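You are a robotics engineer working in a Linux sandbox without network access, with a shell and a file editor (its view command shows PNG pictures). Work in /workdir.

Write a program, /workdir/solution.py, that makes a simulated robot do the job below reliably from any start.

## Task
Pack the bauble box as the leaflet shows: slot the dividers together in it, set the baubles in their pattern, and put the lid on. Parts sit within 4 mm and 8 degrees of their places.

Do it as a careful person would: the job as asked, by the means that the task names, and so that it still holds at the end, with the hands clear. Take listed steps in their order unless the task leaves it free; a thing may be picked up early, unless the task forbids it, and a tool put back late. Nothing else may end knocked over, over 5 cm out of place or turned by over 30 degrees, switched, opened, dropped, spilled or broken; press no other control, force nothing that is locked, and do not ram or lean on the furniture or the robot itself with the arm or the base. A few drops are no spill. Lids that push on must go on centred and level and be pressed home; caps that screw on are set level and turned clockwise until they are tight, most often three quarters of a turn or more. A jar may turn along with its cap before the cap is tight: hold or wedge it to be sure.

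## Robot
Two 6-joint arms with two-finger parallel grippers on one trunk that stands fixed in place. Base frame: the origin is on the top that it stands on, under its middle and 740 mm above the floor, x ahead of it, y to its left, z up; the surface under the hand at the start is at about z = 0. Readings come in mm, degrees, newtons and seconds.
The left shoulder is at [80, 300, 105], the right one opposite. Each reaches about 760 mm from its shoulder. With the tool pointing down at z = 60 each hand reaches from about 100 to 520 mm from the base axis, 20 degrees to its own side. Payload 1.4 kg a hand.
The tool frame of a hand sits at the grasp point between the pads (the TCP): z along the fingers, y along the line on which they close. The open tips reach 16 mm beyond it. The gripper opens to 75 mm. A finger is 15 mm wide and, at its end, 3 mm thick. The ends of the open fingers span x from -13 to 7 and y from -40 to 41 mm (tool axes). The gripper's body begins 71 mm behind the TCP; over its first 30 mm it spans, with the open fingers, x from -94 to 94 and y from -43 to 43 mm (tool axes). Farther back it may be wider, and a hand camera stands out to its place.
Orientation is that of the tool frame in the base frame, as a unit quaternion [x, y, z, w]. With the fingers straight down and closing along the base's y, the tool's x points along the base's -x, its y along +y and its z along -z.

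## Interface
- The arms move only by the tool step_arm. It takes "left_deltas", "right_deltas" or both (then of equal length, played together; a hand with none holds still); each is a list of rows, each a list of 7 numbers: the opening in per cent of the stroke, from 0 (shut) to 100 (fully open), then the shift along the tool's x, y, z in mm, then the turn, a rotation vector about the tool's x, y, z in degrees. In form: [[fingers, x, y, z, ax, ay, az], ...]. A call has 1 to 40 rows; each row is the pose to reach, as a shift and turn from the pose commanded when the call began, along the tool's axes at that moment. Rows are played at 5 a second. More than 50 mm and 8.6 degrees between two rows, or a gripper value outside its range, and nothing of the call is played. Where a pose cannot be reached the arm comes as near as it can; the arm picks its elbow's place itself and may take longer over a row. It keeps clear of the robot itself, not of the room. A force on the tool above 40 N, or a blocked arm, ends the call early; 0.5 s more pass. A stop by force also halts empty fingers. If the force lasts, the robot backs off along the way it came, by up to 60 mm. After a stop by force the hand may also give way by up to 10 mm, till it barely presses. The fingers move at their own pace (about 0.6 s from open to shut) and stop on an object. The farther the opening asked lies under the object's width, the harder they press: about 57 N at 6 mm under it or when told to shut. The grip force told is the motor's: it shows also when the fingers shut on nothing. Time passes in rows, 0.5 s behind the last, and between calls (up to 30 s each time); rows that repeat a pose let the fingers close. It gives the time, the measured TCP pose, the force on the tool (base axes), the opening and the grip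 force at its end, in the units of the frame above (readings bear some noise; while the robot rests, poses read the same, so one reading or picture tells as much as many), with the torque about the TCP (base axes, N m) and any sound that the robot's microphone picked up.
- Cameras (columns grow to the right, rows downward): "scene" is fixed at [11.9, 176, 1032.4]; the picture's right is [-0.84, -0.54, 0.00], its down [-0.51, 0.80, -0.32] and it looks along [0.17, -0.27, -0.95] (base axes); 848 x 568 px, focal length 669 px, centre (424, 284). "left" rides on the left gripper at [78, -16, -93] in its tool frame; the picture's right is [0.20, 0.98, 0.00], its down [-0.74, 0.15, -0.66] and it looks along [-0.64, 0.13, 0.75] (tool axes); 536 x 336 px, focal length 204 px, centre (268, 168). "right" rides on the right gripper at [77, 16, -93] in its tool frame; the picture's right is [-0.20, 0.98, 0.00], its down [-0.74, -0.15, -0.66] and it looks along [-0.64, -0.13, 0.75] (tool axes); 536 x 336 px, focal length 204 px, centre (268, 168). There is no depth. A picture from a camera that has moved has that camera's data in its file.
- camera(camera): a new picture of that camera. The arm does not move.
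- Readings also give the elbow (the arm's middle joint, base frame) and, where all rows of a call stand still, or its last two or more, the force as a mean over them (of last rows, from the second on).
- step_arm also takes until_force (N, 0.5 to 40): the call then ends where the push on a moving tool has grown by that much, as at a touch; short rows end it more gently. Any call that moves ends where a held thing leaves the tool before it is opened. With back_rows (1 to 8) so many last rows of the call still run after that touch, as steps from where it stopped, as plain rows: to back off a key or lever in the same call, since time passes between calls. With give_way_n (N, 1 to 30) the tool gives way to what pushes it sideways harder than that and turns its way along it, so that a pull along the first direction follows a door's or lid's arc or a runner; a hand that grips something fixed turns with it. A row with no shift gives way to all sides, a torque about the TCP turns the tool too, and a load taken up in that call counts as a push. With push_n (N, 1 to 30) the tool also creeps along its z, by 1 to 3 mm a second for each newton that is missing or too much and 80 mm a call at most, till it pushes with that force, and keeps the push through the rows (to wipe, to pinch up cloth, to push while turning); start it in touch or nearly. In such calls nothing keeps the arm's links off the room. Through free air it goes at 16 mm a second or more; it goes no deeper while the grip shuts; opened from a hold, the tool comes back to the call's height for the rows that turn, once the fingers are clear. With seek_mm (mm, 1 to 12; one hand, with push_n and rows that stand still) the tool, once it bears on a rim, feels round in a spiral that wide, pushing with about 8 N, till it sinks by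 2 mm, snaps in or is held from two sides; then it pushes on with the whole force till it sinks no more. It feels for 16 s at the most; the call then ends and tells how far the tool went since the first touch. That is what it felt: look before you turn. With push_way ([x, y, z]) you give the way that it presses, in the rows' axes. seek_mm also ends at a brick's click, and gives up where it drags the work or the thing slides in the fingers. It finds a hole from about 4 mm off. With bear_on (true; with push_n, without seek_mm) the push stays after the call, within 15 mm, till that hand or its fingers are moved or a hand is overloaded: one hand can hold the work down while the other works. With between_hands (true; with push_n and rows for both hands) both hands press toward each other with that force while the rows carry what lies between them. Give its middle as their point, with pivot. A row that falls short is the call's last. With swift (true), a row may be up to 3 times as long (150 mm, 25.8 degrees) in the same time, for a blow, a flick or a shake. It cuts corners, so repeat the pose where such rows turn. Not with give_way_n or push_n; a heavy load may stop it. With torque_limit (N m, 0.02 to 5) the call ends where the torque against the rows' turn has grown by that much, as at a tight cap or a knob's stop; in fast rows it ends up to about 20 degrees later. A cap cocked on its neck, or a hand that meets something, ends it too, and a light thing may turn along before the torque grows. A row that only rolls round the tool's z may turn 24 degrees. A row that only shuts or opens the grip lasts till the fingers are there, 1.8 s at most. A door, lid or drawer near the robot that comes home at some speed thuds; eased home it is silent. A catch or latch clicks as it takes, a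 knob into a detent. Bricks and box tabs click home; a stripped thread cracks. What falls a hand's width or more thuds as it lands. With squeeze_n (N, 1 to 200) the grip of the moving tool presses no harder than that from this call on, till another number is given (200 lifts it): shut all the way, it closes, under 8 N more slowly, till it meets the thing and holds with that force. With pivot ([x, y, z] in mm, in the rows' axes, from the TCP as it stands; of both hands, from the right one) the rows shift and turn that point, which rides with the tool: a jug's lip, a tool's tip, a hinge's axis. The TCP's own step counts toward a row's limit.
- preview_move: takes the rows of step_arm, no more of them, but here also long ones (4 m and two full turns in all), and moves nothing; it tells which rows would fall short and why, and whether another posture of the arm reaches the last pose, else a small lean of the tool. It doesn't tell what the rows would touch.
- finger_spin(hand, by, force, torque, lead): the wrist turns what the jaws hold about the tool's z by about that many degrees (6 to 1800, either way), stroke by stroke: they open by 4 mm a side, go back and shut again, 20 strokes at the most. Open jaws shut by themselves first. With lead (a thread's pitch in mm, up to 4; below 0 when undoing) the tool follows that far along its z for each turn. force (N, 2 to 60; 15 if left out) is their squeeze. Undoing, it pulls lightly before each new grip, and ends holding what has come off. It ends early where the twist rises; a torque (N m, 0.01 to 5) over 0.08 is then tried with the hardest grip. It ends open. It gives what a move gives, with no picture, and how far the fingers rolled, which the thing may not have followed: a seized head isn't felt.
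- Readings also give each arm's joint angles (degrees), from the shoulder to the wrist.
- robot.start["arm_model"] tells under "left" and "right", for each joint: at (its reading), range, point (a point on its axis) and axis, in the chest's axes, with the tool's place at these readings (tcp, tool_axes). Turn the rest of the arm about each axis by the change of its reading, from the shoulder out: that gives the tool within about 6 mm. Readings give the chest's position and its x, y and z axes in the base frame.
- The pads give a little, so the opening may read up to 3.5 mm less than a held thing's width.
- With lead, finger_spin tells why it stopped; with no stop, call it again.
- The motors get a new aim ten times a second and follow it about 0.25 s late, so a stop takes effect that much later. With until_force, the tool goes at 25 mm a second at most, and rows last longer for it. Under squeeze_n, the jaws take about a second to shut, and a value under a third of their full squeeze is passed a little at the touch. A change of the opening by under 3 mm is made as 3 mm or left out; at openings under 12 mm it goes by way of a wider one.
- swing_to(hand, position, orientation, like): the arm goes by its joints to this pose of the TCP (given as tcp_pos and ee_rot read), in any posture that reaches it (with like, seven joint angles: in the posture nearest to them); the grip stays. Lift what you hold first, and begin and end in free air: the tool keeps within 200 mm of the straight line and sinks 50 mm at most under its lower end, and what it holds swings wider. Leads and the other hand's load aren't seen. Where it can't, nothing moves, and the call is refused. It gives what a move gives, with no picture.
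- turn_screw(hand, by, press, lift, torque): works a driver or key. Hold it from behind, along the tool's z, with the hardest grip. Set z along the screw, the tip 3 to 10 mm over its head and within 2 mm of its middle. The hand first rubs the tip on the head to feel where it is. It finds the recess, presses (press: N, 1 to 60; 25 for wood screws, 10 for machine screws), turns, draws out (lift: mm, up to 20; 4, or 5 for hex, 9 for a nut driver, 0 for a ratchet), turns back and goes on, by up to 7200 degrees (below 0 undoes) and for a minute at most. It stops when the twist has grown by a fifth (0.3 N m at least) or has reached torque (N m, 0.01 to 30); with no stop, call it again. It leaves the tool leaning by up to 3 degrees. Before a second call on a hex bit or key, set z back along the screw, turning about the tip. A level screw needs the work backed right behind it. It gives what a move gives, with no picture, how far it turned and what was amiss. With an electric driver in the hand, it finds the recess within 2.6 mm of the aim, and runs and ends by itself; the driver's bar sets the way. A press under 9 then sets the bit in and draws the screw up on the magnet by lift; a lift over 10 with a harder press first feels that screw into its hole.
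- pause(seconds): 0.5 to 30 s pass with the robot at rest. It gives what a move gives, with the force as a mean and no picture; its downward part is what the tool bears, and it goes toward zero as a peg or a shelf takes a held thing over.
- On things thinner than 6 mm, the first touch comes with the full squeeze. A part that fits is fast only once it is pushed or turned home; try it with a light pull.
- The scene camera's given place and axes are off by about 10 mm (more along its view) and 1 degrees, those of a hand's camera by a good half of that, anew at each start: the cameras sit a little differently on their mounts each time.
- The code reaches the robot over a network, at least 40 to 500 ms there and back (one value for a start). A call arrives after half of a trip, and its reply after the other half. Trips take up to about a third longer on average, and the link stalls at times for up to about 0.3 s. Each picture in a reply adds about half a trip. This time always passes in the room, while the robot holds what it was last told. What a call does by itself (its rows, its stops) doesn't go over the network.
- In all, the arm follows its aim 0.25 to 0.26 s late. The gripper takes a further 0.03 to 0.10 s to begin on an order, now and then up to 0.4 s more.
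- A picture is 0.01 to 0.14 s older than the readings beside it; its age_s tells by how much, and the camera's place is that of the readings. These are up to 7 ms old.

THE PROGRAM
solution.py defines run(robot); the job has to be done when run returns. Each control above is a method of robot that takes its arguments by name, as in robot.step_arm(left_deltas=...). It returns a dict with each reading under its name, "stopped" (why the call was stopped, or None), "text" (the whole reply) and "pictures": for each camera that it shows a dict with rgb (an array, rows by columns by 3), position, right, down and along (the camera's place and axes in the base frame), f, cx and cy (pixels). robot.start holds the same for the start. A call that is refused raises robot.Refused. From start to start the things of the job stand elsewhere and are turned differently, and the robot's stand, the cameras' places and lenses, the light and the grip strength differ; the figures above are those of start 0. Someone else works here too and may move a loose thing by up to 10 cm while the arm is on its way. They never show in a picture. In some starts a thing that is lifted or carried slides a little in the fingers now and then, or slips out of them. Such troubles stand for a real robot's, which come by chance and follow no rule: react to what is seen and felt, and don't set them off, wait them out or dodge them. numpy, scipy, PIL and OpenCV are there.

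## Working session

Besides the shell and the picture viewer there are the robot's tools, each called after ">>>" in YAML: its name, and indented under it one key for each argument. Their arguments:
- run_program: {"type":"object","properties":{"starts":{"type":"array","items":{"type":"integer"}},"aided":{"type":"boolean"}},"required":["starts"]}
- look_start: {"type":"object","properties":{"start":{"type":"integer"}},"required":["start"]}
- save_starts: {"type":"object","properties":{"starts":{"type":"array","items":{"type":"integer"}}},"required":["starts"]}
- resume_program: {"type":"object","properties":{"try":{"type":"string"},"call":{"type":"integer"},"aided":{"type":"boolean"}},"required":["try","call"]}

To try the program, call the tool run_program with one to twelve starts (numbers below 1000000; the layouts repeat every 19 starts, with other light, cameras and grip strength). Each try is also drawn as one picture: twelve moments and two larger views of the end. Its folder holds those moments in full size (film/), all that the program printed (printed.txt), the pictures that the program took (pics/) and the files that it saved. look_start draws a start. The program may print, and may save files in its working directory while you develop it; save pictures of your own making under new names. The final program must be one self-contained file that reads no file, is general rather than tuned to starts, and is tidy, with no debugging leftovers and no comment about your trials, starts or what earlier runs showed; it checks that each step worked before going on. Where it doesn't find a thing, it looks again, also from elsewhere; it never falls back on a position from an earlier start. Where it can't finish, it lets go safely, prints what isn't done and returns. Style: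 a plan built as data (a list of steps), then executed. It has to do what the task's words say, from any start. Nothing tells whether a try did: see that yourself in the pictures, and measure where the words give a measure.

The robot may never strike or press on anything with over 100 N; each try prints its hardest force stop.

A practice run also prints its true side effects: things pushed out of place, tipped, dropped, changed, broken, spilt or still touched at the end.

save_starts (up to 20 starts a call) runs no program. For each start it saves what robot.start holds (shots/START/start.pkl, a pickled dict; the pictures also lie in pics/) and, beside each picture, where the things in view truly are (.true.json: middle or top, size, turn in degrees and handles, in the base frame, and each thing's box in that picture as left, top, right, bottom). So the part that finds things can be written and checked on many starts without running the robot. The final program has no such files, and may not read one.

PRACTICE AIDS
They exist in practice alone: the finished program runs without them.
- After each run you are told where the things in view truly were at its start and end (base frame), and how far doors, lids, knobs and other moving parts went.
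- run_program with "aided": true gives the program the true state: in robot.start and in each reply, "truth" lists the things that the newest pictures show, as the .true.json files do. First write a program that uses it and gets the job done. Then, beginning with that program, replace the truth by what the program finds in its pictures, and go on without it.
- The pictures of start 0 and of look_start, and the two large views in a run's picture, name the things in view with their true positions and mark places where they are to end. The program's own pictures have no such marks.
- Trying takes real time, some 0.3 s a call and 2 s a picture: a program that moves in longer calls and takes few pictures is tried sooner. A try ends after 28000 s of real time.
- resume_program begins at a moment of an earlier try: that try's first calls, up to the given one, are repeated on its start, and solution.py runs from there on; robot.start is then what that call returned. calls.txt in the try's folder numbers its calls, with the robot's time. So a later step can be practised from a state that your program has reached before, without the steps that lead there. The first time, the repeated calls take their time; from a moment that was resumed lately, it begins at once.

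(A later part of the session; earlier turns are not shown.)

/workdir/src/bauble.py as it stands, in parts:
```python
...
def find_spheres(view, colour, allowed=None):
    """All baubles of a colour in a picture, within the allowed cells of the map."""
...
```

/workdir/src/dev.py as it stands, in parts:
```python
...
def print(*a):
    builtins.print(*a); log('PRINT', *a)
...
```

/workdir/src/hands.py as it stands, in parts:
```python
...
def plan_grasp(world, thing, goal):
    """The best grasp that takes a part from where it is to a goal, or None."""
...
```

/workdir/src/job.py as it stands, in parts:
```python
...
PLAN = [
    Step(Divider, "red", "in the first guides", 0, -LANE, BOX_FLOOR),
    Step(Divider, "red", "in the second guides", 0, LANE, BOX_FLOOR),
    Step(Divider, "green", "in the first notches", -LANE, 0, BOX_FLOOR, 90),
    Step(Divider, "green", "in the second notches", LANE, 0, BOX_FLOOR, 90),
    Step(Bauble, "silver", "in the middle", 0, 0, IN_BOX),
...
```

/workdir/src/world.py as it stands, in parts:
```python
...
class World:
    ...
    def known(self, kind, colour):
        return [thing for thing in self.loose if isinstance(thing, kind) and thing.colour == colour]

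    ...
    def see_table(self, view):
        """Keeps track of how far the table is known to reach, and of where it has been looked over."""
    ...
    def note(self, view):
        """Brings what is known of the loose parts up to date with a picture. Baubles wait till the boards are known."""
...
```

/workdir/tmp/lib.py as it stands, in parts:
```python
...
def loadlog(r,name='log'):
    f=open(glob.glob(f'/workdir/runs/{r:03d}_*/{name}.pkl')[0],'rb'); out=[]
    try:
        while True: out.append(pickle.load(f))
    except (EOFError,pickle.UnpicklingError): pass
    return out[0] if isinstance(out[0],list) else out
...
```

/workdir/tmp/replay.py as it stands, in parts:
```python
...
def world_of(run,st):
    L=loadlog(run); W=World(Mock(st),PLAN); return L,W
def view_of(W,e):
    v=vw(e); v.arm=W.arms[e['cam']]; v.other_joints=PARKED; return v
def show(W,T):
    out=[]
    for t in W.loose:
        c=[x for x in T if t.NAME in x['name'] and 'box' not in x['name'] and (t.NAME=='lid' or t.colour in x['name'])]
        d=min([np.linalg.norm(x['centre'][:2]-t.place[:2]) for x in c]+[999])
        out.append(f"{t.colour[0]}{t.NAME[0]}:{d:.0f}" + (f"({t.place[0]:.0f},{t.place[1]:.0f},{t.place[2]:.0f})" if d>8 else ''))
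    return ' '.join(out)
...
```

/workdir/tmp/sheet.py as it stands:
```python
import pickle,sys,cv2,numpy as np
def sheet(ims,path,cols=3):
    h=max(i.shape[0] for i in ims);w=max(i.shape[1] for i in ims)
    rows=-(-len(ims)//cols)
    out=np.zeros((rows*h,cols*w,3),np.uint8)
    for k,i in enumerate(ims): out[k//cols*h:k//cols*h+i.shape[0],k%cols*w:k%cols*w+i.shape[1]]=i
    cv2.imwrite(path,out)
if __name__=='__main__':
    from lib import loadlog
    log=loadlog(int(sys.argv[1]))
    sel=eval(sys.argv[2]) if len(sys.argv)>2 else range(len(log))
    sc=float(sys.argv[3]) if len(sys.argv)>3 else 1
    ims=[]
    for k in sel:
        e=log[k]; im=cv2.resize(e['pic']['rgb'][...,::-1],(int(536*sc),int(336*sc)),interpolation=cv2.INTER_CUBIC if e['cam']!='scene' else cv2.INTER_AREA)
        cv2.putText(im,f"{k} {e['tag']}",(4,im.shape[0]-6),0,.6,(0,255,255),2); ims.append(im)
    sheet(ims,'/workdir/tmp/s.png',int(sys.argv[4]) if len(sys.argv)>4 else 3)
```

```bash
cd /workdir; grep -v "held\|known\|     down" runs/920_start11/dev.txt | cut -c1-190; cat tmp/t44.py tmp/replay.py
```

```text
  68.8 #27 p9     box not seen
  75.2 #30 p10     box not seen
  83.9 #33 p11     box not seen
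  96.0 #37 p12     box not seen
  96.0 #37 p12 leaflet 501.12468810739193 left edge 679.0
 102.1 #39 p13     refit True [403.2 289.    6. ] | est-true [ 1.2 -0.   0. ] tilt 0/0 dyaw -0.2 
 102.1 #39 p13   inspect the red divider True [403.2 289.    6. ] | est-true [ 1.2 -0.   0. ] tilt 0/0 dyaw -0.2
 107.1 #41 p14     refit False [403.2 289.    6. ] | est-true [ 1.2 -0.   0. ] tilt 0/0 dyaw -0.2 
 119.0 #50 p15   pick None left the red divider cost 3 rel 0 open 1.6 [-3.7 17.5 89.7 74.4 90.3 76. ]
 125.5 #53 p16   over True [ 54.7  21.9  83.   76.2  89.3 -50.4]
 137.1 #60 p16       press [288.4  38.   43.3] after [288.8  37.9  44.5]
 137.1 #60 p16   slide_home True
 142.6 #64 p17   sits True (array([-0.8, -0.3]), np.float64(1.0)) SLOT| est-true [ 0.7 -0.1  0. ] tilt 0/0 dyaw 0.0
 142.6 #64 p17 STEP red divider in the first guides True
 147.4 #67 p18     refit True [451.  279.9   6. ] | est-true [ 2.  -0.1  0. ] tilt 0/0 dyaw -0.2 
 147.4 #67 p18   inspect the red divider True [451.  279.9   6. ] | est-true [ 2.  -0.1  0. ] tilt 0/0 dyaw -0.2
 152.2 #69 p19     refit False [451.  279.9   6. ] | est-true [ 2.  -0.1  0. ] tilt 0/0 dyaw -0.2 
 163.7 #77 p20   pick None left the red divider cost 3 rel 0 open 1.4 [-2.  28.4 75.1 78.  90.3 77.8]
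 170.5 #80 p21   over True [ 59.5  14.1  92.9  73.5  89.  -45.7]
 182.2 #87 p21       press [243.4  50.8  45.3] after [243.8  50.9  46. ]
 182.2 #87 p21   slide_home True
 187.6 #91 p22   sits True (array([0.3, 0.7]), np.float64(1.0)) SLOT| est-true [-0.7  0.1  0. ] tilt 0/0 dyaw 0.0
 187.6 #91 p22 STEP red divider in the second guides True
 196.2 #95 p23     refit True [ 412.6 -220.6    6. ] | est-true [ 0.6 -0.6  0. ] tilt 0/0 dyaw -0.2 
 196.2 #95 p23   inspect the green divider True [ 412.6 -220.6    6. ] | est-true [ 0.6 -0.6  0. ] tilt 0/0 dyaw -0.2
 201.2 #97 p24     refit False [ 412.6 -220.6    6. ] | est-true [ 0.6 -0.6  0. ] tilt 0/0 dyaw -0.2 
 212.0 #105 p25   pick None right the green divider cost 5 rel 0 open 1.6 [ 19.2  19.6  86.9  74.8  90.1 -70.7]
 215.2 #107 p26   over True [ 65.6  18.9  86.9  75.2  88.8 -99.2]
 222.1 #111 p26       line slide_home z 54 miss [-0.4 -2.2 10.4] [-0.2  0.2  0.1] F [ 1.4  2.6 11.7]
 225.1 #112 p26       line wiggle z 54 miss [-1.  -1.6 11. ] [0.6 0.  0.1] F [1.7 1.8 7.5]
 228.1 #113 p26       line wiggle z 54 miss [-0.3 -1.7 11.2] [0.5 0.3 0.1] F [1.9 1.8 5.8]
 228.1 #113 p26   slide_home False
 231.4 #116 p27   over True [ 65.4  18.4  87.3  75.2  89.  -99.7]
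 241.5 #123 p27       line slide_home z 54 miss [ 0.  -0.6 10.5] [0.1 0.  0.2] F [ 2.   2.6 11.1]
 248.9 #127 p27       press [261.8   9.7  44.8] after [262.3   9.4  46.2]
 248.9 #127 p27   slide_home True
 255.2 #131 p28   sits True (array([0.7, 0.6]), np.float64(0.94)) SLOT| est-true [ 0.9 -0.7  0. ] tilt 0/0 dyaw 0.0
 255.2 #131 p28 STEP green divider in the first notches True
 260.1 #134 p29     refit True [ 460.5 -219.7    6. ] | est-true [0.5 0.3 0. ] tilt 0/0 dyaw -0.1 
 260.1 #134 p29   inspect the green divider True [ 460.5 -219.7    6. ] | est-true [0.5 0.3 0. ] tilt 0/0 dyaw -0.1
 264.3 #136 p30     refit False [ 460.5 -219.7    6. ] | est-true [0.5 0.3 0. ] tilt 0/0 dyaw -0.1 
 274.6 #143 p31   pick None right the green divider cost 5 rel 0 open 1.6 [ 17.1  30.5  70.7  79.6  90.1 -72.8]
 277.8 #145 p32   over True [ 66.6  29.6  71.9  79.3  88.7 -98.6]
 290.1 #153 p32       press [274.   53.9  42.8] after [274.7  54.   44.1]
 290.1 #153 p32   slide_home True
 295.8 #157 p33   sits True (array([-0.6, -0.8]), np.float64(0.9574468085106383)) SLOT| est-true [0.1 0.7 0. ] tilt 0/0 dyaw 0.0
 295.8 #157 p33 STEP green divider in the second notches True
 300.0 #160 p34     refit True [ 140.6 -327.6   18.1] | est-true [-1.4 -0.6  0.1] tilt 0/0 raw 1 ev 2.03 True 1.0 0.63 0.83
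 300.0 #160 p34   inspect the silver bauble True [ 140.6 -327.6   18.1] | est-true [-1.4 -0.6  0.1] tilt 0/0
 304.1 #162 p35     dimple [ 230.6 -283.9   30. ] [ 228.6 -284.9   30. ]
 309.1 #164 p36     refit True [ 142.5 -326.2   18.1] | est-true [0.5 0.8 0.1] tilt 0/0 raw 1 ev 4.25 True 1.0 0.72 0.65
 314.7 #167 p36    ! None right hand out of reach, approached as far as the arm can: row 5 (row 5: the arm would meet the robot's body; short by 4.0 mm and 0.0 degrees)
 322.1 #173 p37   pick None right the silver bauble cost 9 rel 20 open 36.5 [-42.8 -19.2 127.9  83.2  87.9  17. ]
 337.2 #184 p38   put_down None
 337.2 #184 p38   relay True
 339.0 #186 p39     refit True [ 227.6 -285.1   30. ] | est-true [-1.4 -0.1  0. ] tilt 0/3 raw 4 ev 1.92 True 1.0 0.92 0.7
 339.0 #186 p39   inspect the silver bauble True [ 227.6 -285.1   30. ] | est-true [-1.4 -0.1  0. ] tilt 0/3
 342.6 #188 p40     refit True [ 229.  -285.5   30.4] | est-true [-0.  -0.5  0.4] tilt 0/3 raw 4 ev 4.04 True 1.0 0.97 0.64
 345.2 #189 p40       line come_down z 78 miss [-0.2  0.7  4. ] [ 0.1 -0.5 -0.4] F [1.3 1.8 3.4]
 347.9 #191 p40       line come_down z 64 miss [0.1 0.4 3.6] [ 0.1 -0.3 -0.1] F [3.5 1.6 2.4]
 354.8 #197 p41   pick None right the silver bauble cost 1 rel 15 open 8.0 [  7.5 -29.7 125.1  71.8  95.2  16.7]
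 358.3 #199 p42   over True [61.  21.1 79.3 64.8 88.7 -4. ]
 373.6 #210 p43   sits True (np.float64(4.28775904474773), np.float64(3.1687878376843326)) SLOT| est-true [1. 0. 0.] tilt 0/0
 373.6 #210 p43 STEP silver bauble in the middle True
 376.4 #212 p44     refit True [ 291.6 -156.3   30. ] | est-true [-0.4 -0.3  0. ] tilt 0/0 raw 2 ev 2.21 True 1.0 1.0 0.93
 376.4 #212 p44   inspect the gold bauble True [ 291.6 -156.3   30. ] | est-true [-0.4 -0.3  0. ] tilt 0/0
 380.5 #214 p45     refit True [ 292.7 -156.8   29.9] | est-true [ 0.7 -0.8 -0.1] tilt 0/0 raw 1 ev 4.09 True 1.0 1.0 0.94
 389.5 #220 p46   pick None right the gold bauble cost 0 rel 20 open 8.0 [ 34.1 -10.9 114.8  57.5  91.5   3.7]
 391.9 #222 p47   over True [62.2 25.4 73.7 61.6 88.8 -2. ]
 404.4 #230 p48   sits True (np.float64(2.4208623859705245), np.float64(3.0402309249089483)) SLOT| est-true [0.2 0.4 0. ] tilt 0/0
 404.4 #230 p48 STEP gold bauble at the first side True
 407.4 #232 p49     refit True [ 229.6 -156.8   30. ] | est-true [-0.4 -0.8  0. ] tilt 0/0 raw 2 ev 2.48 True 1.0 1.0 0.93
 407.4 #232 p49   inspect the gold bauble True [ 229.6 -156.8   30. ] | est-true [-0.4 -0.8  0. ] tilt 0/0
 411.4 #234 p50     refit True [ 230.9 -156.2   30. ] | est-true [ 0.9 -0.2 -0. ] tilt 0/0 raw 1 ev 4.54 True 1.0 1.0 0.97
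 421.6 #241 p51   pick None right the gold bauble cost 0 rel 20 open 7.7 [ 43.2 -21.9 122.   60.7  90.7   2.7]
 424.1 #243 p52   over True [67.9 13.4 90.1 56.4 90.1  3.1]
 437.4 #252 p53   sits True (np.float64(0.7322031521439445), np.float64(2.7399577922752774)) SLOT| est-true [-0.4  0.2  0. ] tilt 0/0
 437.4 #252 p53 STEP gold bauble at the second side True
 440.3 #254 p54     refit True [ 155.3 -202.    17.8] | est-true [-0.7 -1.  -0.2] tilt 0/0 raw 2 ev 2.44 True 1.0 1.0 0.95
 440.3 #254 p54   inspect the gold bauble True [ 155.3 -202.    17.8] | est-true [-0.7 -1.  -0.2] tilt 0/0
 450.4 #257 p55     refit True [ 158.9 -203.2   17.8] | est-true [ 2.9 -2.2 -0.2] tilt 0/0 raw 1 ev 3.83 True 1.0 0.93 0.92
 460.9 #264 p56   pick None left the gold bauble cost 0 rel 26 open 8.0 [79.1 43.3 46.4 65.  88.8 -0.6]
 463.5 #266 p57     box [264.4  33.9  -0.2] yaw 74.7 tilt 0.3 lanes 1.3 ([262.0, 34.0, 27.0], 75.0)
 463.5 #266 p57   over True [ 59.4   5.1 100.6  48.8  91.3   3.9]
 477.5 #276 p58   sits True (np.float64(2.2908675517154786), np.float64(1.5083398986001457)) SLOT| est-true [ 0.8 -0.4  0. ] tilt 0/0
 477.5 #276 p58 STEP gold bauble at the third side True
 484.3 #279 p59     refit True [ 353.9 -284.5   30. ] | est-true [-0.1 -0.5  0. ] tilt 0/0 raw 3 ev 2.16 True 1.0 1.0 0.93
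 484.3 #279 p59   inspect the gold bauble True [ 353.9 -284.5   30. ] | est-true [-0.1 -0.5  0. ] tilt 0/0
 488.5 #281 p60     refit True [ 354.7 -284.6   30. ] | est-true [ 0.7 -0.6  0. ] tilt 0/0 raw 1 ev 3.54 True 1.0 1.0 0.92
 497.4 #287 p61   pick None right the gold bauble cost 0 rel 20 open 7.4 [  3.9  -7.5 112.1  56.1  92.    3.5]
 500.2 #289 p62   over True [54.1 18.5 84.  58.5 89.4 -0.8]
 512.4 #297 p63   sits True (np.float64(2.847640107938408), np.float64(3.186422155393747)) SLOT| est-true [-0.6 -0.2  0. ] tilt 0/0
 512.4 #297 p63 STEP gold bauble at the fourth side True
 515.1 #299 p64     refit True [448.9 -64.2  17.9] | est-true [-0.2 -0.6 -0.7] tilt 123/119 raw 123 ev 0.14 True 1.0 1.0 0.97
 527.5 #303 p65     refit True [451.3 -66.   17.8] | est-true [ 2.2 -2.3 -0.5] tilt 117/119 raw 117 ev 1.62 True 1.0 0.9 1.0
 530.8 #305 p66     refit True [452.3 -65.3  18.3] | est-true [ 3.1 -1.6 -0.1] tilt 118/119 raw 118 ev 2.67 True 1.0 0.87 1.0
 530.8 #305 p66   inspect the red bauble True [452.3 -65.3  18.3] | est-true [ 3.1 -1.6 -0.1] tilt 118/119
 540.1 #308 p67     dimple [ 355.1 -156.4   30. ] [ 353.1 -156.4   30. ]
 548.0 #311 p68     refit True [451.5 -65.4  18. ] | est-true [ 2.4 -1.7 -0.3] tilt 117/119 raw 117 ev 5.01 True 1.0 0.83 0.96
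 557.4 #317 p69   pick None left the red bauble cost 49 rel 67 open 36.5 [ 35.1  31.8  83.2  26.5  56.9 -32.4]
 570.1 #323 p70   put_down None
 570.1 #323 p70   relay True
 572.3 #325 p71     refit True [ 352.8 -158.4   29.9] | est-true [ 0.2 -1.7 -0.4] tilt 28/29 raw 28 ev 2.44 True 1.0 0.88 0.8
 572.3 #325 p71   inspect the red bauble True [ 352.8 -158.4   29.9] | est-true [ 0.2 -1.7 -0.4] tilt 28/29
 576.3 #327 p72     dimple [ 231.1 -155.9   30. ] [ 230.1 -156.9   30. ]
 585.2 #330 p73     refit True [ 353.8 -155.7   29.3] | est-true [ 1.3  0.9 -1.1] tilt 29/29 raw 29 ev 5.79 True 1.0 0.92 0.87
 596.1 #338 p74   pick None right the red bauble cost 6 rel 14 open 36.0 [ 27.2   6.7 104.5  59.3  79.9 -42. ]
 609.6 #348 p75   put_down None
 609.6 #348 p75   relay True
 611.6 #350 p76     refit True [ 229.2 -158.9   30.2] | est-true [-0.8 -0.9  0.2] tilt 0/1 raw 2 ev 3.31 True 1.0 1.0 0.92
 611.6 #350 p76   inspect the red bauble True [ 229.2 -158.9   30.2] | est-true [-0.8 -0.9  0.2] tilt 0/1
 615.4 #352 p77     refit True [ 230.7 -157.2   30. ] | est-true [0.7 0.8 0. ] tilt 0/1 raw 2 ev 5.11 True 1.0 0.95 0.89
 624.4 #358 p78   pick None right the red bauble cost 0 rel 20 open 7.7 [ 43.1 -22.3 123.   60.1  90.8   2.9]
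 627.4 #360 p79   over True [68.5 24.4 76.1 60.2 90.6  3.8]
 641.0 #369 p80   sits True (np.float64(2.2778020006771347), np.float64(3.7722750904695395)) SLOT| est-true [-0.2 -1.4  0. ] tilt 0/0
 641.0 #369 p80 STEP red bauble in the first corner True
 644.7 #371 p81     refit True [ 291.9 -220.    30.5] | est-true [-0.1 -0.   0.5] tilt 0/0 raw 1 ev 3.01 True 1.0 0.98 0.93
 644.7 #371 p81   inspect the red bauble True [ 291.9 -220.    30.5] | est-true [-0.1 -0.   0.5] tilt 0/0
 648.8 #373 p82     refit True [ 293.7 -219.9   29.7] | est-true [ 1.7  0.1 -0.3] tilt 0/0 raw 1 ev 5.01 True 1.0 0.93 0.88
 658.8 #380 p83   pick None right the red bauble cost 0 rel 21 open 7.8 [ 20.4 -18.2 120.2  58.3  90.    0.6]
 661.9 #382 p84   over True [ 66.5   3.  102.8  54.2  89.1   2. ]
 679.5 #396 p85   sits True (np.float64(1.1727277984833329), np.float64(3.547402989032334)) SLOT| est-true [0.4 0.8 0. ] tilt 0/0
 679.5 #396 p85 STEP red bauble in the second corner True
 682.8 #398 p86     refit True [ 291.2 -284.5   30.1] | est-true [-0.8 -0.5  0.1] tilt 0/0 raw 2 ev 2.82 True 1.0 1.0 0.94
 682.8 #398 p86   inspect the red bauble True [ 291.2 -284.5   30.1] | est-true [-0.8 -0.5  0.1] tilt 0/0
 686.5 #400 p87     refit True [ 291.7 -283.3   30.4] | est-true [-0.3  0.7  0.4] tilt 0/0 raw 2 ev 4.69 True 1.0 0.68 0.91
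 697.4 #408 p88   pick None right the red bauble cost 0 rel 20 open 7.7 [  4.4 -21.5 122.3  59.7  88.5  -5.3]
 700.0 #410 p89   over True [51.1  8.6 96.7 55.1 88.8 -2.7]
 718.5 #425 p90     box [262.4  32.8   0.1] yaw 74.7 tilt 0.3 lanes 1.3 ([262.0, 35.0, 27.0], 75.0)
 718.5 #425 p90   sits True (np.float64(2.2778020006771347), np.float64(3.2461088318269216)) SLOT| est-true [-0.8  0.4  0. ] tilt 0/0
 718.5 #425 p90 STEP red bauble in the third corner True
 722.5 #427 p91     refit True [ 392.4 -386.1   17.9] | est-true [ 0.4 -0.6 -0.8] tilt 124/119 raw 124 ev 0.15 True 1.0 1.0 0.99
 725.9 #429 p92     refit True [ 391.5 -385.5   18.1] | est-true [-0.8 -1.   1.1] tilt 91/119 raw 91 ev 1.04 True 1.0 1.0 1.0
 728.9 #431 p93     refit True [ 393.  -385.5   18.1] | est-true [ 0.6 -1.   1.1] tilt 91/119 raw 91 ev 1.01 True 1.0 1.0 1.0
 728.9 #431 p93   inspect the red bauble True [ 393.  -385.5   18.1] | est-true [ 0.6 -1.   1.1] tilt 91/119
 734.4 #433 p94     dimple [ 293.1 -156.1   30. ] [ 292.1 -157.1   30. ]
 741.4 #436 p95     refit True [ 391.9 -385.7   17.9] | est-true [-0.5 -1.2  0.9] tilt 91/119 raw 91 ev 0.90 True 1.0 1.0 0.96
 754.0 #445 p96   pick None right the red bauble cost 39 rel 76 open 37.4 [-23.9  31.8  75.2  85.8  82.   35.5]
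 769.8 #455 p97   put_down None
 769.8 #455 p97   relay True
 774.4 #457 p98     refit True [ 291.9 -155.9   30.2] | est-true [-0.8  0.   1. ] tilt 54/61 raw 54 ev 1.28 True 1.0 0.88 0.97
 777.9 #459 p99     refit True [ 291.3 -156.4   30.2] | est-true [-1.2 -0.2  0.6] tilt 61/61 raw 61 ev 3.54 True 1.0 0.8 0.84
 777.9 #459 p99   inspect the red bauble True [ 291.3 -156.4   30.2] | est-true [-1.2 -0.2  0.6] tilt 61/61
 782.5 #461 p100     dimple [ 292.9 -220.1   30. ] [ 291.9 -220.1   30. ]
 788.0 #463 p101     refit True [ 292.2 -156.4   29.7] | est-true [-0.3 -0.2  0.2] tilt 61/61 raw 61 ev 4.21 True 1.0 0.97 1.0
 800.9 #473 p102   pick None right the red bauble cost 10 rel 51 open 36.0 [ 37.2  17.5  94.9  78.7  92.1 -12.8]
 815.7 #483 p103   put_down None
 815.7 #483 p103   relay True
 820.1 #485 p104     refit True [ 291.3 -221.4   30.2] | est-true [-0.7 -0.4  0.2] tilt 0/1 raw 0 ev 2.97 True 1.0 0.98 0.98
 820.1 #485 p104   inspect the red bauble True [ 291.3 -221.4   30.2] | est-true [-0.7 -0.4  0.2] tilt 0/1
 824.6 #487 p105     refit True [ 292.2 -221.9   30.5] | est-true [ 0.2 -0.9  0.5] tilt 0/1 raw 1 ev 4.62 True 1.0 0.72 0.92
 836.6 #496 p106   pick None right the red bauble cost 0 rel 20 open 8.2 [ 20.1 -18.4 120.9  58.2  89.9  -0.1]
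 839.4 #498 p107   over True [56.  28.7 69.9 61.9 89.5  1.5]
 852.5 #506 p108   sits True (np.float64(2.1313678283699944), np.float64(3.5370164443734375)) SLOT| est-true [-0.4  0.2  0. ] tilt 0/0
 852.5 #506 p108 STEP red bauble in the fourth corner True
 859.6 #509 p109     refit True [287.6 363.5  16.9] | est-true [-1.3 -2.4  0.9] tilt 0/0 dyaw 0.3 
 859.6 #509 p109   inspect the pink lid True [287.6 363.5  16.9] | est-true [-1.3 -2.4  0.9] tilt 0/0 dyaw 0.3
 863.6 #511 p110     refit True [287.9 365.5  16.6] | est-true [-1.  -0.5  0.6] tilt 0/0 dyaw 0.2 
 874.7 #518 p111   pick None left the pink lid cost 1 rel 4 open 22.7 [-15.9  -2.3 103.8  75.2  89.9  -2.7]
 877.8 #520 p112   over True [50.6 18.7 80.3 78.1 91.1 25.3]
 884.5 #524 p112       press [260.7  36.9  72.5] after [260.9  36.3  74.5]
 884.5 #524 p112   slide_home True
 890.3 #528 p113     refit True [260.4  36.1  37.7] | est-true [-0.4  0.1  0.7] tilt 1/0 dyaw -0.2 
 890.3 #528 p113   sits True [ 1.3  1.5  0.1 -0.1] SLOT| est-true [ 1. -1.  0.] tilt 0/0 dyaw 0.0
 890.3 #528 p113 STEP pink lid on the box True
 894.0 #529 p113 PRINT not done: []
"""whole job on the kinematic mock, perception replaced by truth"""
from mock import *
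import time, builtins
import lib
G=lib.__dict__
class DV:
    def hide(s,p): pass
def look(arm):
    v=DV(); v.pose,v.tool,v.arm=arm.pose@arm.mount,arm.pose,arm; arm.robot.t+=.3; arm.robot.pics+=1; return v
Arm.look=look; World.note=lambda W,v:None; World.see_box=lambda W,v,**k:W.box; World.see_cells=lambda *a:None; World.see_table=lambda *a:None
Grasp.holding=lambda g:True
for K in (Divider,Bauble,Lid):
    K.in_hand=lambda t,v,g:g; K.refit=lambda *a:True
def bref(t,W,v):
    tl=t.tilt; tl=min((0,29,61,90,119),key=lambda x:abs(x-tl)) if tl>7 else 0
    t.pose=frame(turn_onto(rz(bearing_of(t.axis))@ry(tl)@UP),t.place); t.n=getattr(t,'n',0)+1; return True
Bauble.refit=bref; Bauble.sure=lambda t:t.tilt<1 or t.n%2==0
def sits(t,W,p): W.look_at_box(p[:3,3],t.DISTANCES); return True
for K in (Divider,Bauble,Lid): K.sits=sits
G['empty_dimple']=lambda v,d:d
OUT=[]
_pick=G['pick']
def pk(W,g):
    OUT.append(f"{'~' if g.jaws is ROUND_THE_BALL else ''}{g.thing.colour[0]}{g.arm.side[0].upper()}{g.cost:.0f}"); _pick(W,g)
G['pick']=pk; G['print']=lambda *a:OUT.append('\n     <'+' '.join(map(str,a))+'>')
def setup(i,rng,shake=0):
    r=Mock(i); r.pics=0; W=World(r,PLAN); seen={}
    for t in truth(i)+truth(i,'left')+truth(i,'right'): seen[(t['name'],tuple(t['centre']))]=t
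    for (n,c),t in seen.items():
        c=np.array(c,float)
        if n=='bauble box': W.box=flat_pose(c[0],c[1],0,t['yaw'])
        if 'divider' in n: W.loose.append(Divider(n.split()[0],flat_pose(c[0],c[1],6,t['yaw'])))
        if n=='window lid': W.loose.append(Lid('pink',flat_pose(c[0],c[1],16,t['yaw'])))
        if n.endswith('bauble'):
            ax=rz(rng.random()*360)@ry(t['tilt'])@UP
            W.loose.append(Bauble(n.split()[0],frame(turn_onto(ax),c-3*ax),1))
    W.place_board('red'); W.place_board('green'); W.left_edge=max(580,W.boards['red'][1,3]+200 if 'red' in W.boards else 0)
    if shake:
        for _ in range(50):
            b=moved(W.box,rz(rng.random()*360)@[rng.uniform(60,100),0,0]); old=W.box; W.box=frame(None,[3000,0,0])
            pts=apply(b,grid(*[np.linspace(-72,72,9)]*2,(10,)).T); ok=W.around().gaps(pts).min()>3; W.box=b if ok else old
            if ok: break
    return W
if __name__=='__main__':
  rng=np.random.default_rng(int(sys.argv[2]) if len(sys.argv)>2 else 0)
  for i in eval(sys.argv[1]):
    W=setup(i,rng,len(sys.argv)>3); OUT.clear(); t0=time.time()
    for step in PLAN:
        if not W.known(step.kind,step.colour): OUT.append('?'); continue
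        if not do(W,step): OUT.append('FAILED'); break
    builtins.print(i,W.box[:2,3].round(),' '.join(OUT[:40]),f't {W.robot.t:.0f} pics {W.robot.pics} cpu {time.time()-t0:.0f}',flush=True)
"""World.note on logged views"""
from mock import *
def world_of(run,st):
    L=loadlog(run); W=World(Mock(st),PLAN); return L,W
def view_of(W,e):
    v=vw(e); v.arm=W.arms[e['cam']]; v.other_joints=PARKED; return v
def show(W,T):
    out=[]
    for t in W.loose:
        c=[x for x in T if t.NAME in x['name'] and 'box' not in x['name'] and (t.NAME=='lid' or t.colour in x['name'])]
        d=min([np.linalg.norm(x['centre'][:2]-t.place[:2]) for x in c]+[999])
        out.append(f"{t.colour[0]}{t.NAME[0]}:{d:.0f}" + (f"({t.place[0]:.0f},{t.place[1]:.0f},{t.place[2]:.0f})" if d>8 else ''))
    return ' '.join(out)
if __name__=='__main__':
    L,W=world_of(int(sys.argv[1]),int(sys.argv[2])); W.box=L[12]['box']
    T=[t for e in L[:20] for t in e['truth']]
    for k in eval(sys.argv[3]):
        v=view_of(W,L[k]); W.see_table(v); W.note(v)
        while len(W.boards)==2 and W.unread: W.note(W.unread.pop(0))
        print(k,W.left_edge,list(W.boards),show(W,T))
```

```bash
cd /workdir; sed -n '/ 201.2 /,/ 255.2 /p' runs/920_start11/dev.txt | cut -c1-220; cd tmp; cat > t57.py <<'E'
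from lib import *
M=loadlog(920,'moves')
for n,name,tag,kw,r in M:
    if 106<=n<=128: print(n,name,tag,len(kw.get('right_deltas',[])),np.round(r['right_tcp_pos'],1),np.round(r['right_force'],1),np.round(r['right_torque'],2),r['right_opening'])
E
python3 t57.py; python3 sheet.py 920 "[24,25,26,27]" 1.5 2; python3 replay.py 720 3 "range(12)"; python3 replay.py 20 5 "range(14)"
```

```text
 201.2 #97 p24     refit False [ 412.6 -220.6    6. ] | est-true [ 0.6 -0.6  0. ] tilt 0/0 dyaw -0.2 
 208.3 #102 p24      down [ 0.2 -0.4 -0.2]
 209.2 #104 p25     held open 1.6 [-7.3 -0.  39.1] | est-true [-0.3 -0.6 -0. ] tilt 0/0 dyaw -0.2 fit [-0.2 -0.5  0.1  0.2 -0.3  1.2] sup 0.87 [ 6  0 20 21  5  0]
 212.0 #105 p25   pick None right the green divider cost 5 rel 0 open 1.6 [ 19.2  19.6  86.9  74.8  90.1 -70.7]
 215.2 #107 p26     held open 1.4 [-7.3 -0.  39.1] | est-true [ 0.6 -0.5  1.9] tilt 1/1 dyaw -0.3 fit [-0.3 -0.4  0.1 -0.1 -0.1 -0.2] sup 0.87 [ 7  0 20 19  1  0]
 215.2 #107 p26   over True [ 65.6  18.9  86.9  75.2  88.8 -99.2]
 222.1 #111 p26       line slide_home z 54 miss [-0.4 -2.2 10.4] [-0.2  0.2  0.1] F [ 1.4  2.6 11.7]
 225.1 #112 p26       line wiggle z 54 miss [-1.  -1.6 11. ] [0.6 0.  0.1] F [1.7 1.8 7.5]
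 228.1 #113 p26       line wiggle z 54 miss [-0.3 -1.7 11.2] [0.5 0.3 0.1] F [1.9 1.8 5.8]
 228.1 #113 p26   slide_home False
 231.4 #116 p27     held open 1.4 [-7.3 -0.  39.1] | est-true [ 0.5 -1.5  3.1] tilt 0/0 dyaw 0.0 fit [-0.3 -0.5  0.1 -0.1 -0.1 -0.1] sup 0.79 [ 7  0 20 16  1  0]
 231.4 #116 p27   over True [ 65.4  18.4  87.3  75.2  89.  -99.7]
 241.5 #123 p27       line slide_home z 54 miss [ 0.  -0.6 10.5] [0.1 0.  0.2] F [ 2.   2.6 11.1]
 248.9 #127 p27       press [261.8   9.7  44.8] after [262.3   9.4  46.2]
 248.9 #127 p27   slide_home True
 255.2 #131 p28   sits True (array([0.7, 0.6]), np.float64(0.94)) SLOT| est-true [ 0.9 -0.7  0. ] tilt 0/0 dyaw 0.0
106 step_arm do/bring_over 12 [252.3  28.6 111. ] [0.5 0.2 1.7] [-0.01  0.02 -0.07] 1.4
108 step_arm do/slide_home 2 [253.7  27.8 100.8] [1.9 3.  1.3] [-0.03  0.05 -0.04] 1.4
109 step_arm do/slide_home 4 [253.4  27.   87.5] [1.1 1.  2.7] [-0.04  0.04  0.02] 1.4
110 step_arm do/slide_home 5 [253.2  27.7  74.6] [0.4 0.9 1.9] [-0.03  0.04  0.01] 1.4
111 step_arm do/slide_home 6 [253.1  26.4  68.7] [ 1.4  2.6 11.7] [-0.11  0.41  0.05] 1.4
112 step_arm slide_home/wiggle 11 [252.8  26.9  69.5] [1.7 1.8 7.5] [-0.11  0.27  0.09] 1.4
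113 step_arm slide_home/wiggle 11 [253.2  26.9  69.7] [1.9 1.8 5.8] [-0.08  0.27  0.08] 1.4
114 step_arm do 6 [254.8  25.7 111. ] [-0.9  0.  -2.3] [ 0.05 -0.05  0.  ] 1.4
115 step_arm do/bring_over 3 [255.1  25.4 112.2] [-1.7 -1.9 -1.6] [ 0.   -0.02 -0.03] 1.4
117 step_arm do/slide_home 2 [254.   26.4 101.4] [1.  0.5 1.6] [-0.08  0.08  0.04] 1.4
118 step_arm do/slide_home 1 [254.   27.1 101.1] [0.9 2.  0.7] [ 0.02 -0.02  0.03] 1.4
119 step_arm do/slide_home 1 [254.8  27.7 102.2] [ 0.1 -0.5  0.9] [-0.05  0.02 -0.03] 1.4
120 step_arm do/slide_home 1 [253.8  28.  101.7] [1.  2.6 1.5] [-0.02  0.01 -0.08] 1.4
121 step_arm do/slide_home 5 [254.   27.9  88.8] [0.6 0.2 1.9] [-0.03  0.08  0.01] 1.4
122 step_arm do/slide_home 5 [253.4  27.6  74.1] [2.2 2.5 2.8] [-0.05  0.07  0.03] 1.4
123 step_arm do/slide_home 5 [253.7  27.6  69. ] [ 2.   2.6 11.1] [-0.12  0.38  0.11] 1.4
124 step_arm slide_home/wiggle 11 [252.6  27.3  56. ] [2.5 3.3 1. ] [-0.08  0.03  0.06] 1.4
125 step_arm do/slide_home 4 [253.7  27.6  49.4] [-0.2 -0.5  3.7] [-0.08  0.19 -0.05] 1.4
126 step_arm slide_home/press 5 [252.7  27.5  48.8] [-0.5 -1.5  6.5] [0.01 0.17 0.02] 1.4
127 step_arm slide_home/press 2 [253.4  27.1  50.2] [ 0.3  0.9 -0.7] [ 0.07 -0.02 -0.03] 1.4
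128 step_arm do 1 [253.7  27.4  50.3] [-0.2  0.  -0.1] [ 0.03 -0.03  0.04] 14.4
0 580.0 [] rd:39(382,337,6)
1 580.0 [] rd:39(382,337,6)
2 580.0 [] rd:39(382,337,6)
3 580.0 [] rd:39(382,337,6) rd:6
4 580.0 [] rd:39(382,337,6) rd:6 gd:7
5 580.0 [] rd:39(382,337,6) rd:6 gd:7
6 580.0 ['green'] rd:39(382,337,6) rd:6 gd:1 gd:3
7 580.0 ['green'] rd:39(382,337,6) rd:6 gd:1 gd:3
8 580.0 ['green'] rd:39(382,337,6) rd:6 gd:1 gd:3
9 715.0 ['green'] rd:39(382,337,6) rd:6 gd:1 gd:3 pl:2
10 715.0 ['green', 'red'] rd:39(382,337,6) rd:1 gd:1 gd:3 pl:2 rd:1 gb:4 gb:8(372,-241,30) rb:2 rb:8(456,-330,18) gb:3 gb:8 rb:3 sb:1 rb:3
11 715.0 ['green', 'red'] rd:39(382,337,6) rd:2 gd:1 gd:3 pl:2 rd:1 gb:4 gb:8(372,-241,30) rb:2 rb:8(456,-330,18) gb:3 gb:8 rb:3 sb:1 rb:3
0 664.0 [] pl:5
1 664.0 [] pl:3 rd:4
2 664.0 [] pl:1 rd:4
3 664.0 ['red'] pl:1 rd:4 rd:3
4 664.0 ['red'] pl:1 rd:4 rd:3
5 664.0 ['red'] pl:1 rd:5 rd:3
6 664.0 ['red'] pl:1 rd:5 rd:3
7 664.0 ['red'] pl:2 rd:2 rd:3
8 664.0 ['red', 'green'] pl:2 rd:2 rd:3 gd:1 gd:1 gb:1 gb:1 gb:1 rb:1 rb:4 rb:1 gb:4
9 682.0 ['red', 'green'] pl:2 rd:1 rd:3 gd:1 gd:1 gb:1 gb:1 gb:1 rb:1 rb:4 rb:1 gb:4
10 682.0 ['red', 'green'] pl:2 rd:1 rd:3 gd:1 gd:1 gb:1 gb:1 gb:1 rb:1 rb:4 rb:1 gb:2 sb:3
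11 682.0 ['red', 'green'] pl:2 rd:1 rd:3 gd:1 gd:1 gb:1 gb:1 gb:2 rb:1 rb:4 rb:1 gb:2 sb:3
12 685.0 ['red', 'green'] pl:2 rd:1 rd:3 gd:1 gd:1 gb:1 gb:1 gb:2 rb:1 rb:4 rb:1 gb:2 sb:3 rb:463(464,294,34)
13 685.0 ['red', 'green'] pl:2 rd:1 rd:1 gd:1 gd:1 gb:1 gb:1 gb:2 rb:1 rb:4 rb:1 gb:2 sb:3 rb:463(464,294,34)
```

View /workdir/tmp/s.png

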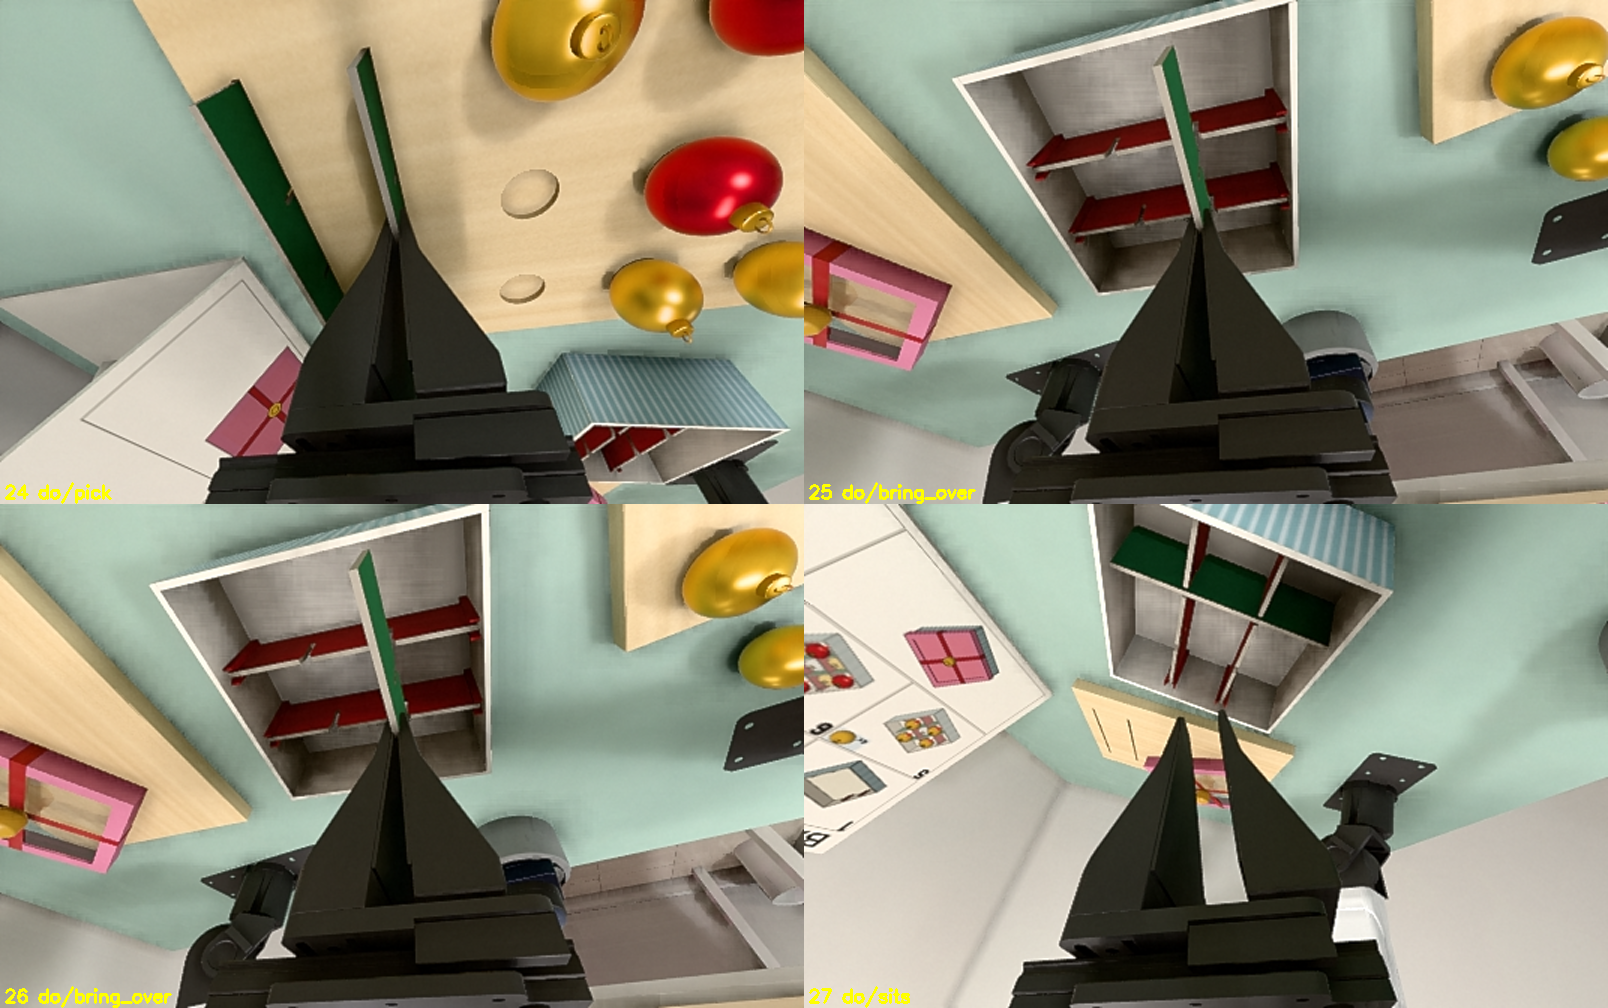

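```bash
cd /workdir/tmp; cat > t58.py <<'E'
from replay import *
L,W=world_of(720,3); W.box=L[12]['box']
T=[t for e in L[:20] for t in e['truth']]
for k in [6,7,8,9,10,11,16,17]:
    v=view_of(W,L[k]); W.see_table(v); W.note(v)
    while len(W.boards)==2 and W.unread: W.note(W.unread.pop(0))
    print(k,W.left_edge,list(W.boards),show(W,T))
for t in W.known(Divider,'red'):
    g=plan_grasp(W,t,W.box@PLAN[0].place); print(t.place,g and g.cost)
for k in (10,11,16):
    v=view_of(W,L[k])
    for s in find_spheres(v,'red'): print(k,s.centre,s.sight,s.support,s.filled,s.doubt)
L=loadlog(20)
for k in (12,13):
    v=view_of(W,L[k])
    for s in find_spheres(v,'red'): print(k,s.centre,s.sight,s.support,s.filled,s.doubt)
E
python3 t58.py; python3 sheet.py 720 "[9,10]" 1.5 2; cp s.png s1.png;  python3 sheet.py 20 "[12,18]" 1.5 2; python3 -c "
import cv2,numpy as np
cv2.imwrite('s.png',np.vstack([cv2.imread('s1.png'),cv2.imread('s.png')]))"
```

```text
6 580.0 ['green'] gd:1 gd:3
7 580.0 ['green'] gd:1 gd:3
8 580.0 ['green'] gd:1 gd:3
9 715.0 ['green'] gd:1 gd:3 pl:2
10 715.0 ['green', 'red'] gd:1 gd:3 pl:2 rd:1 rd:1 sb:1 rb:2 gb:3 rb:3 rb:3 gb:4 gb:8
11 715.0 ['green', 'red'] gd:1 gd:3 pl:2 rd:2 rd:1 sb:1 rb:2 gb:3 rb:3 rb:3 gb:4 gb:8
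16 715.0 ['green', 'red'] gd:1 gd:3 pl:2 rd:2 sb:1 rb:2 gb:3 rb:3 rb:3 gb:4 gb:8
17 715.0 ['green', 'red'] gd:1 gd:3 pl:2 rd:2 sb:1 rb:2 gb:3 rb:3 rb:3 gb:4 gb:8
[444.08 297.89   6.  ] 3.1262712480358825
12 [524.56 241.07 -15.05] 0.65 0.5641025641025641 0.8548018075887439 46.16809056662163
```

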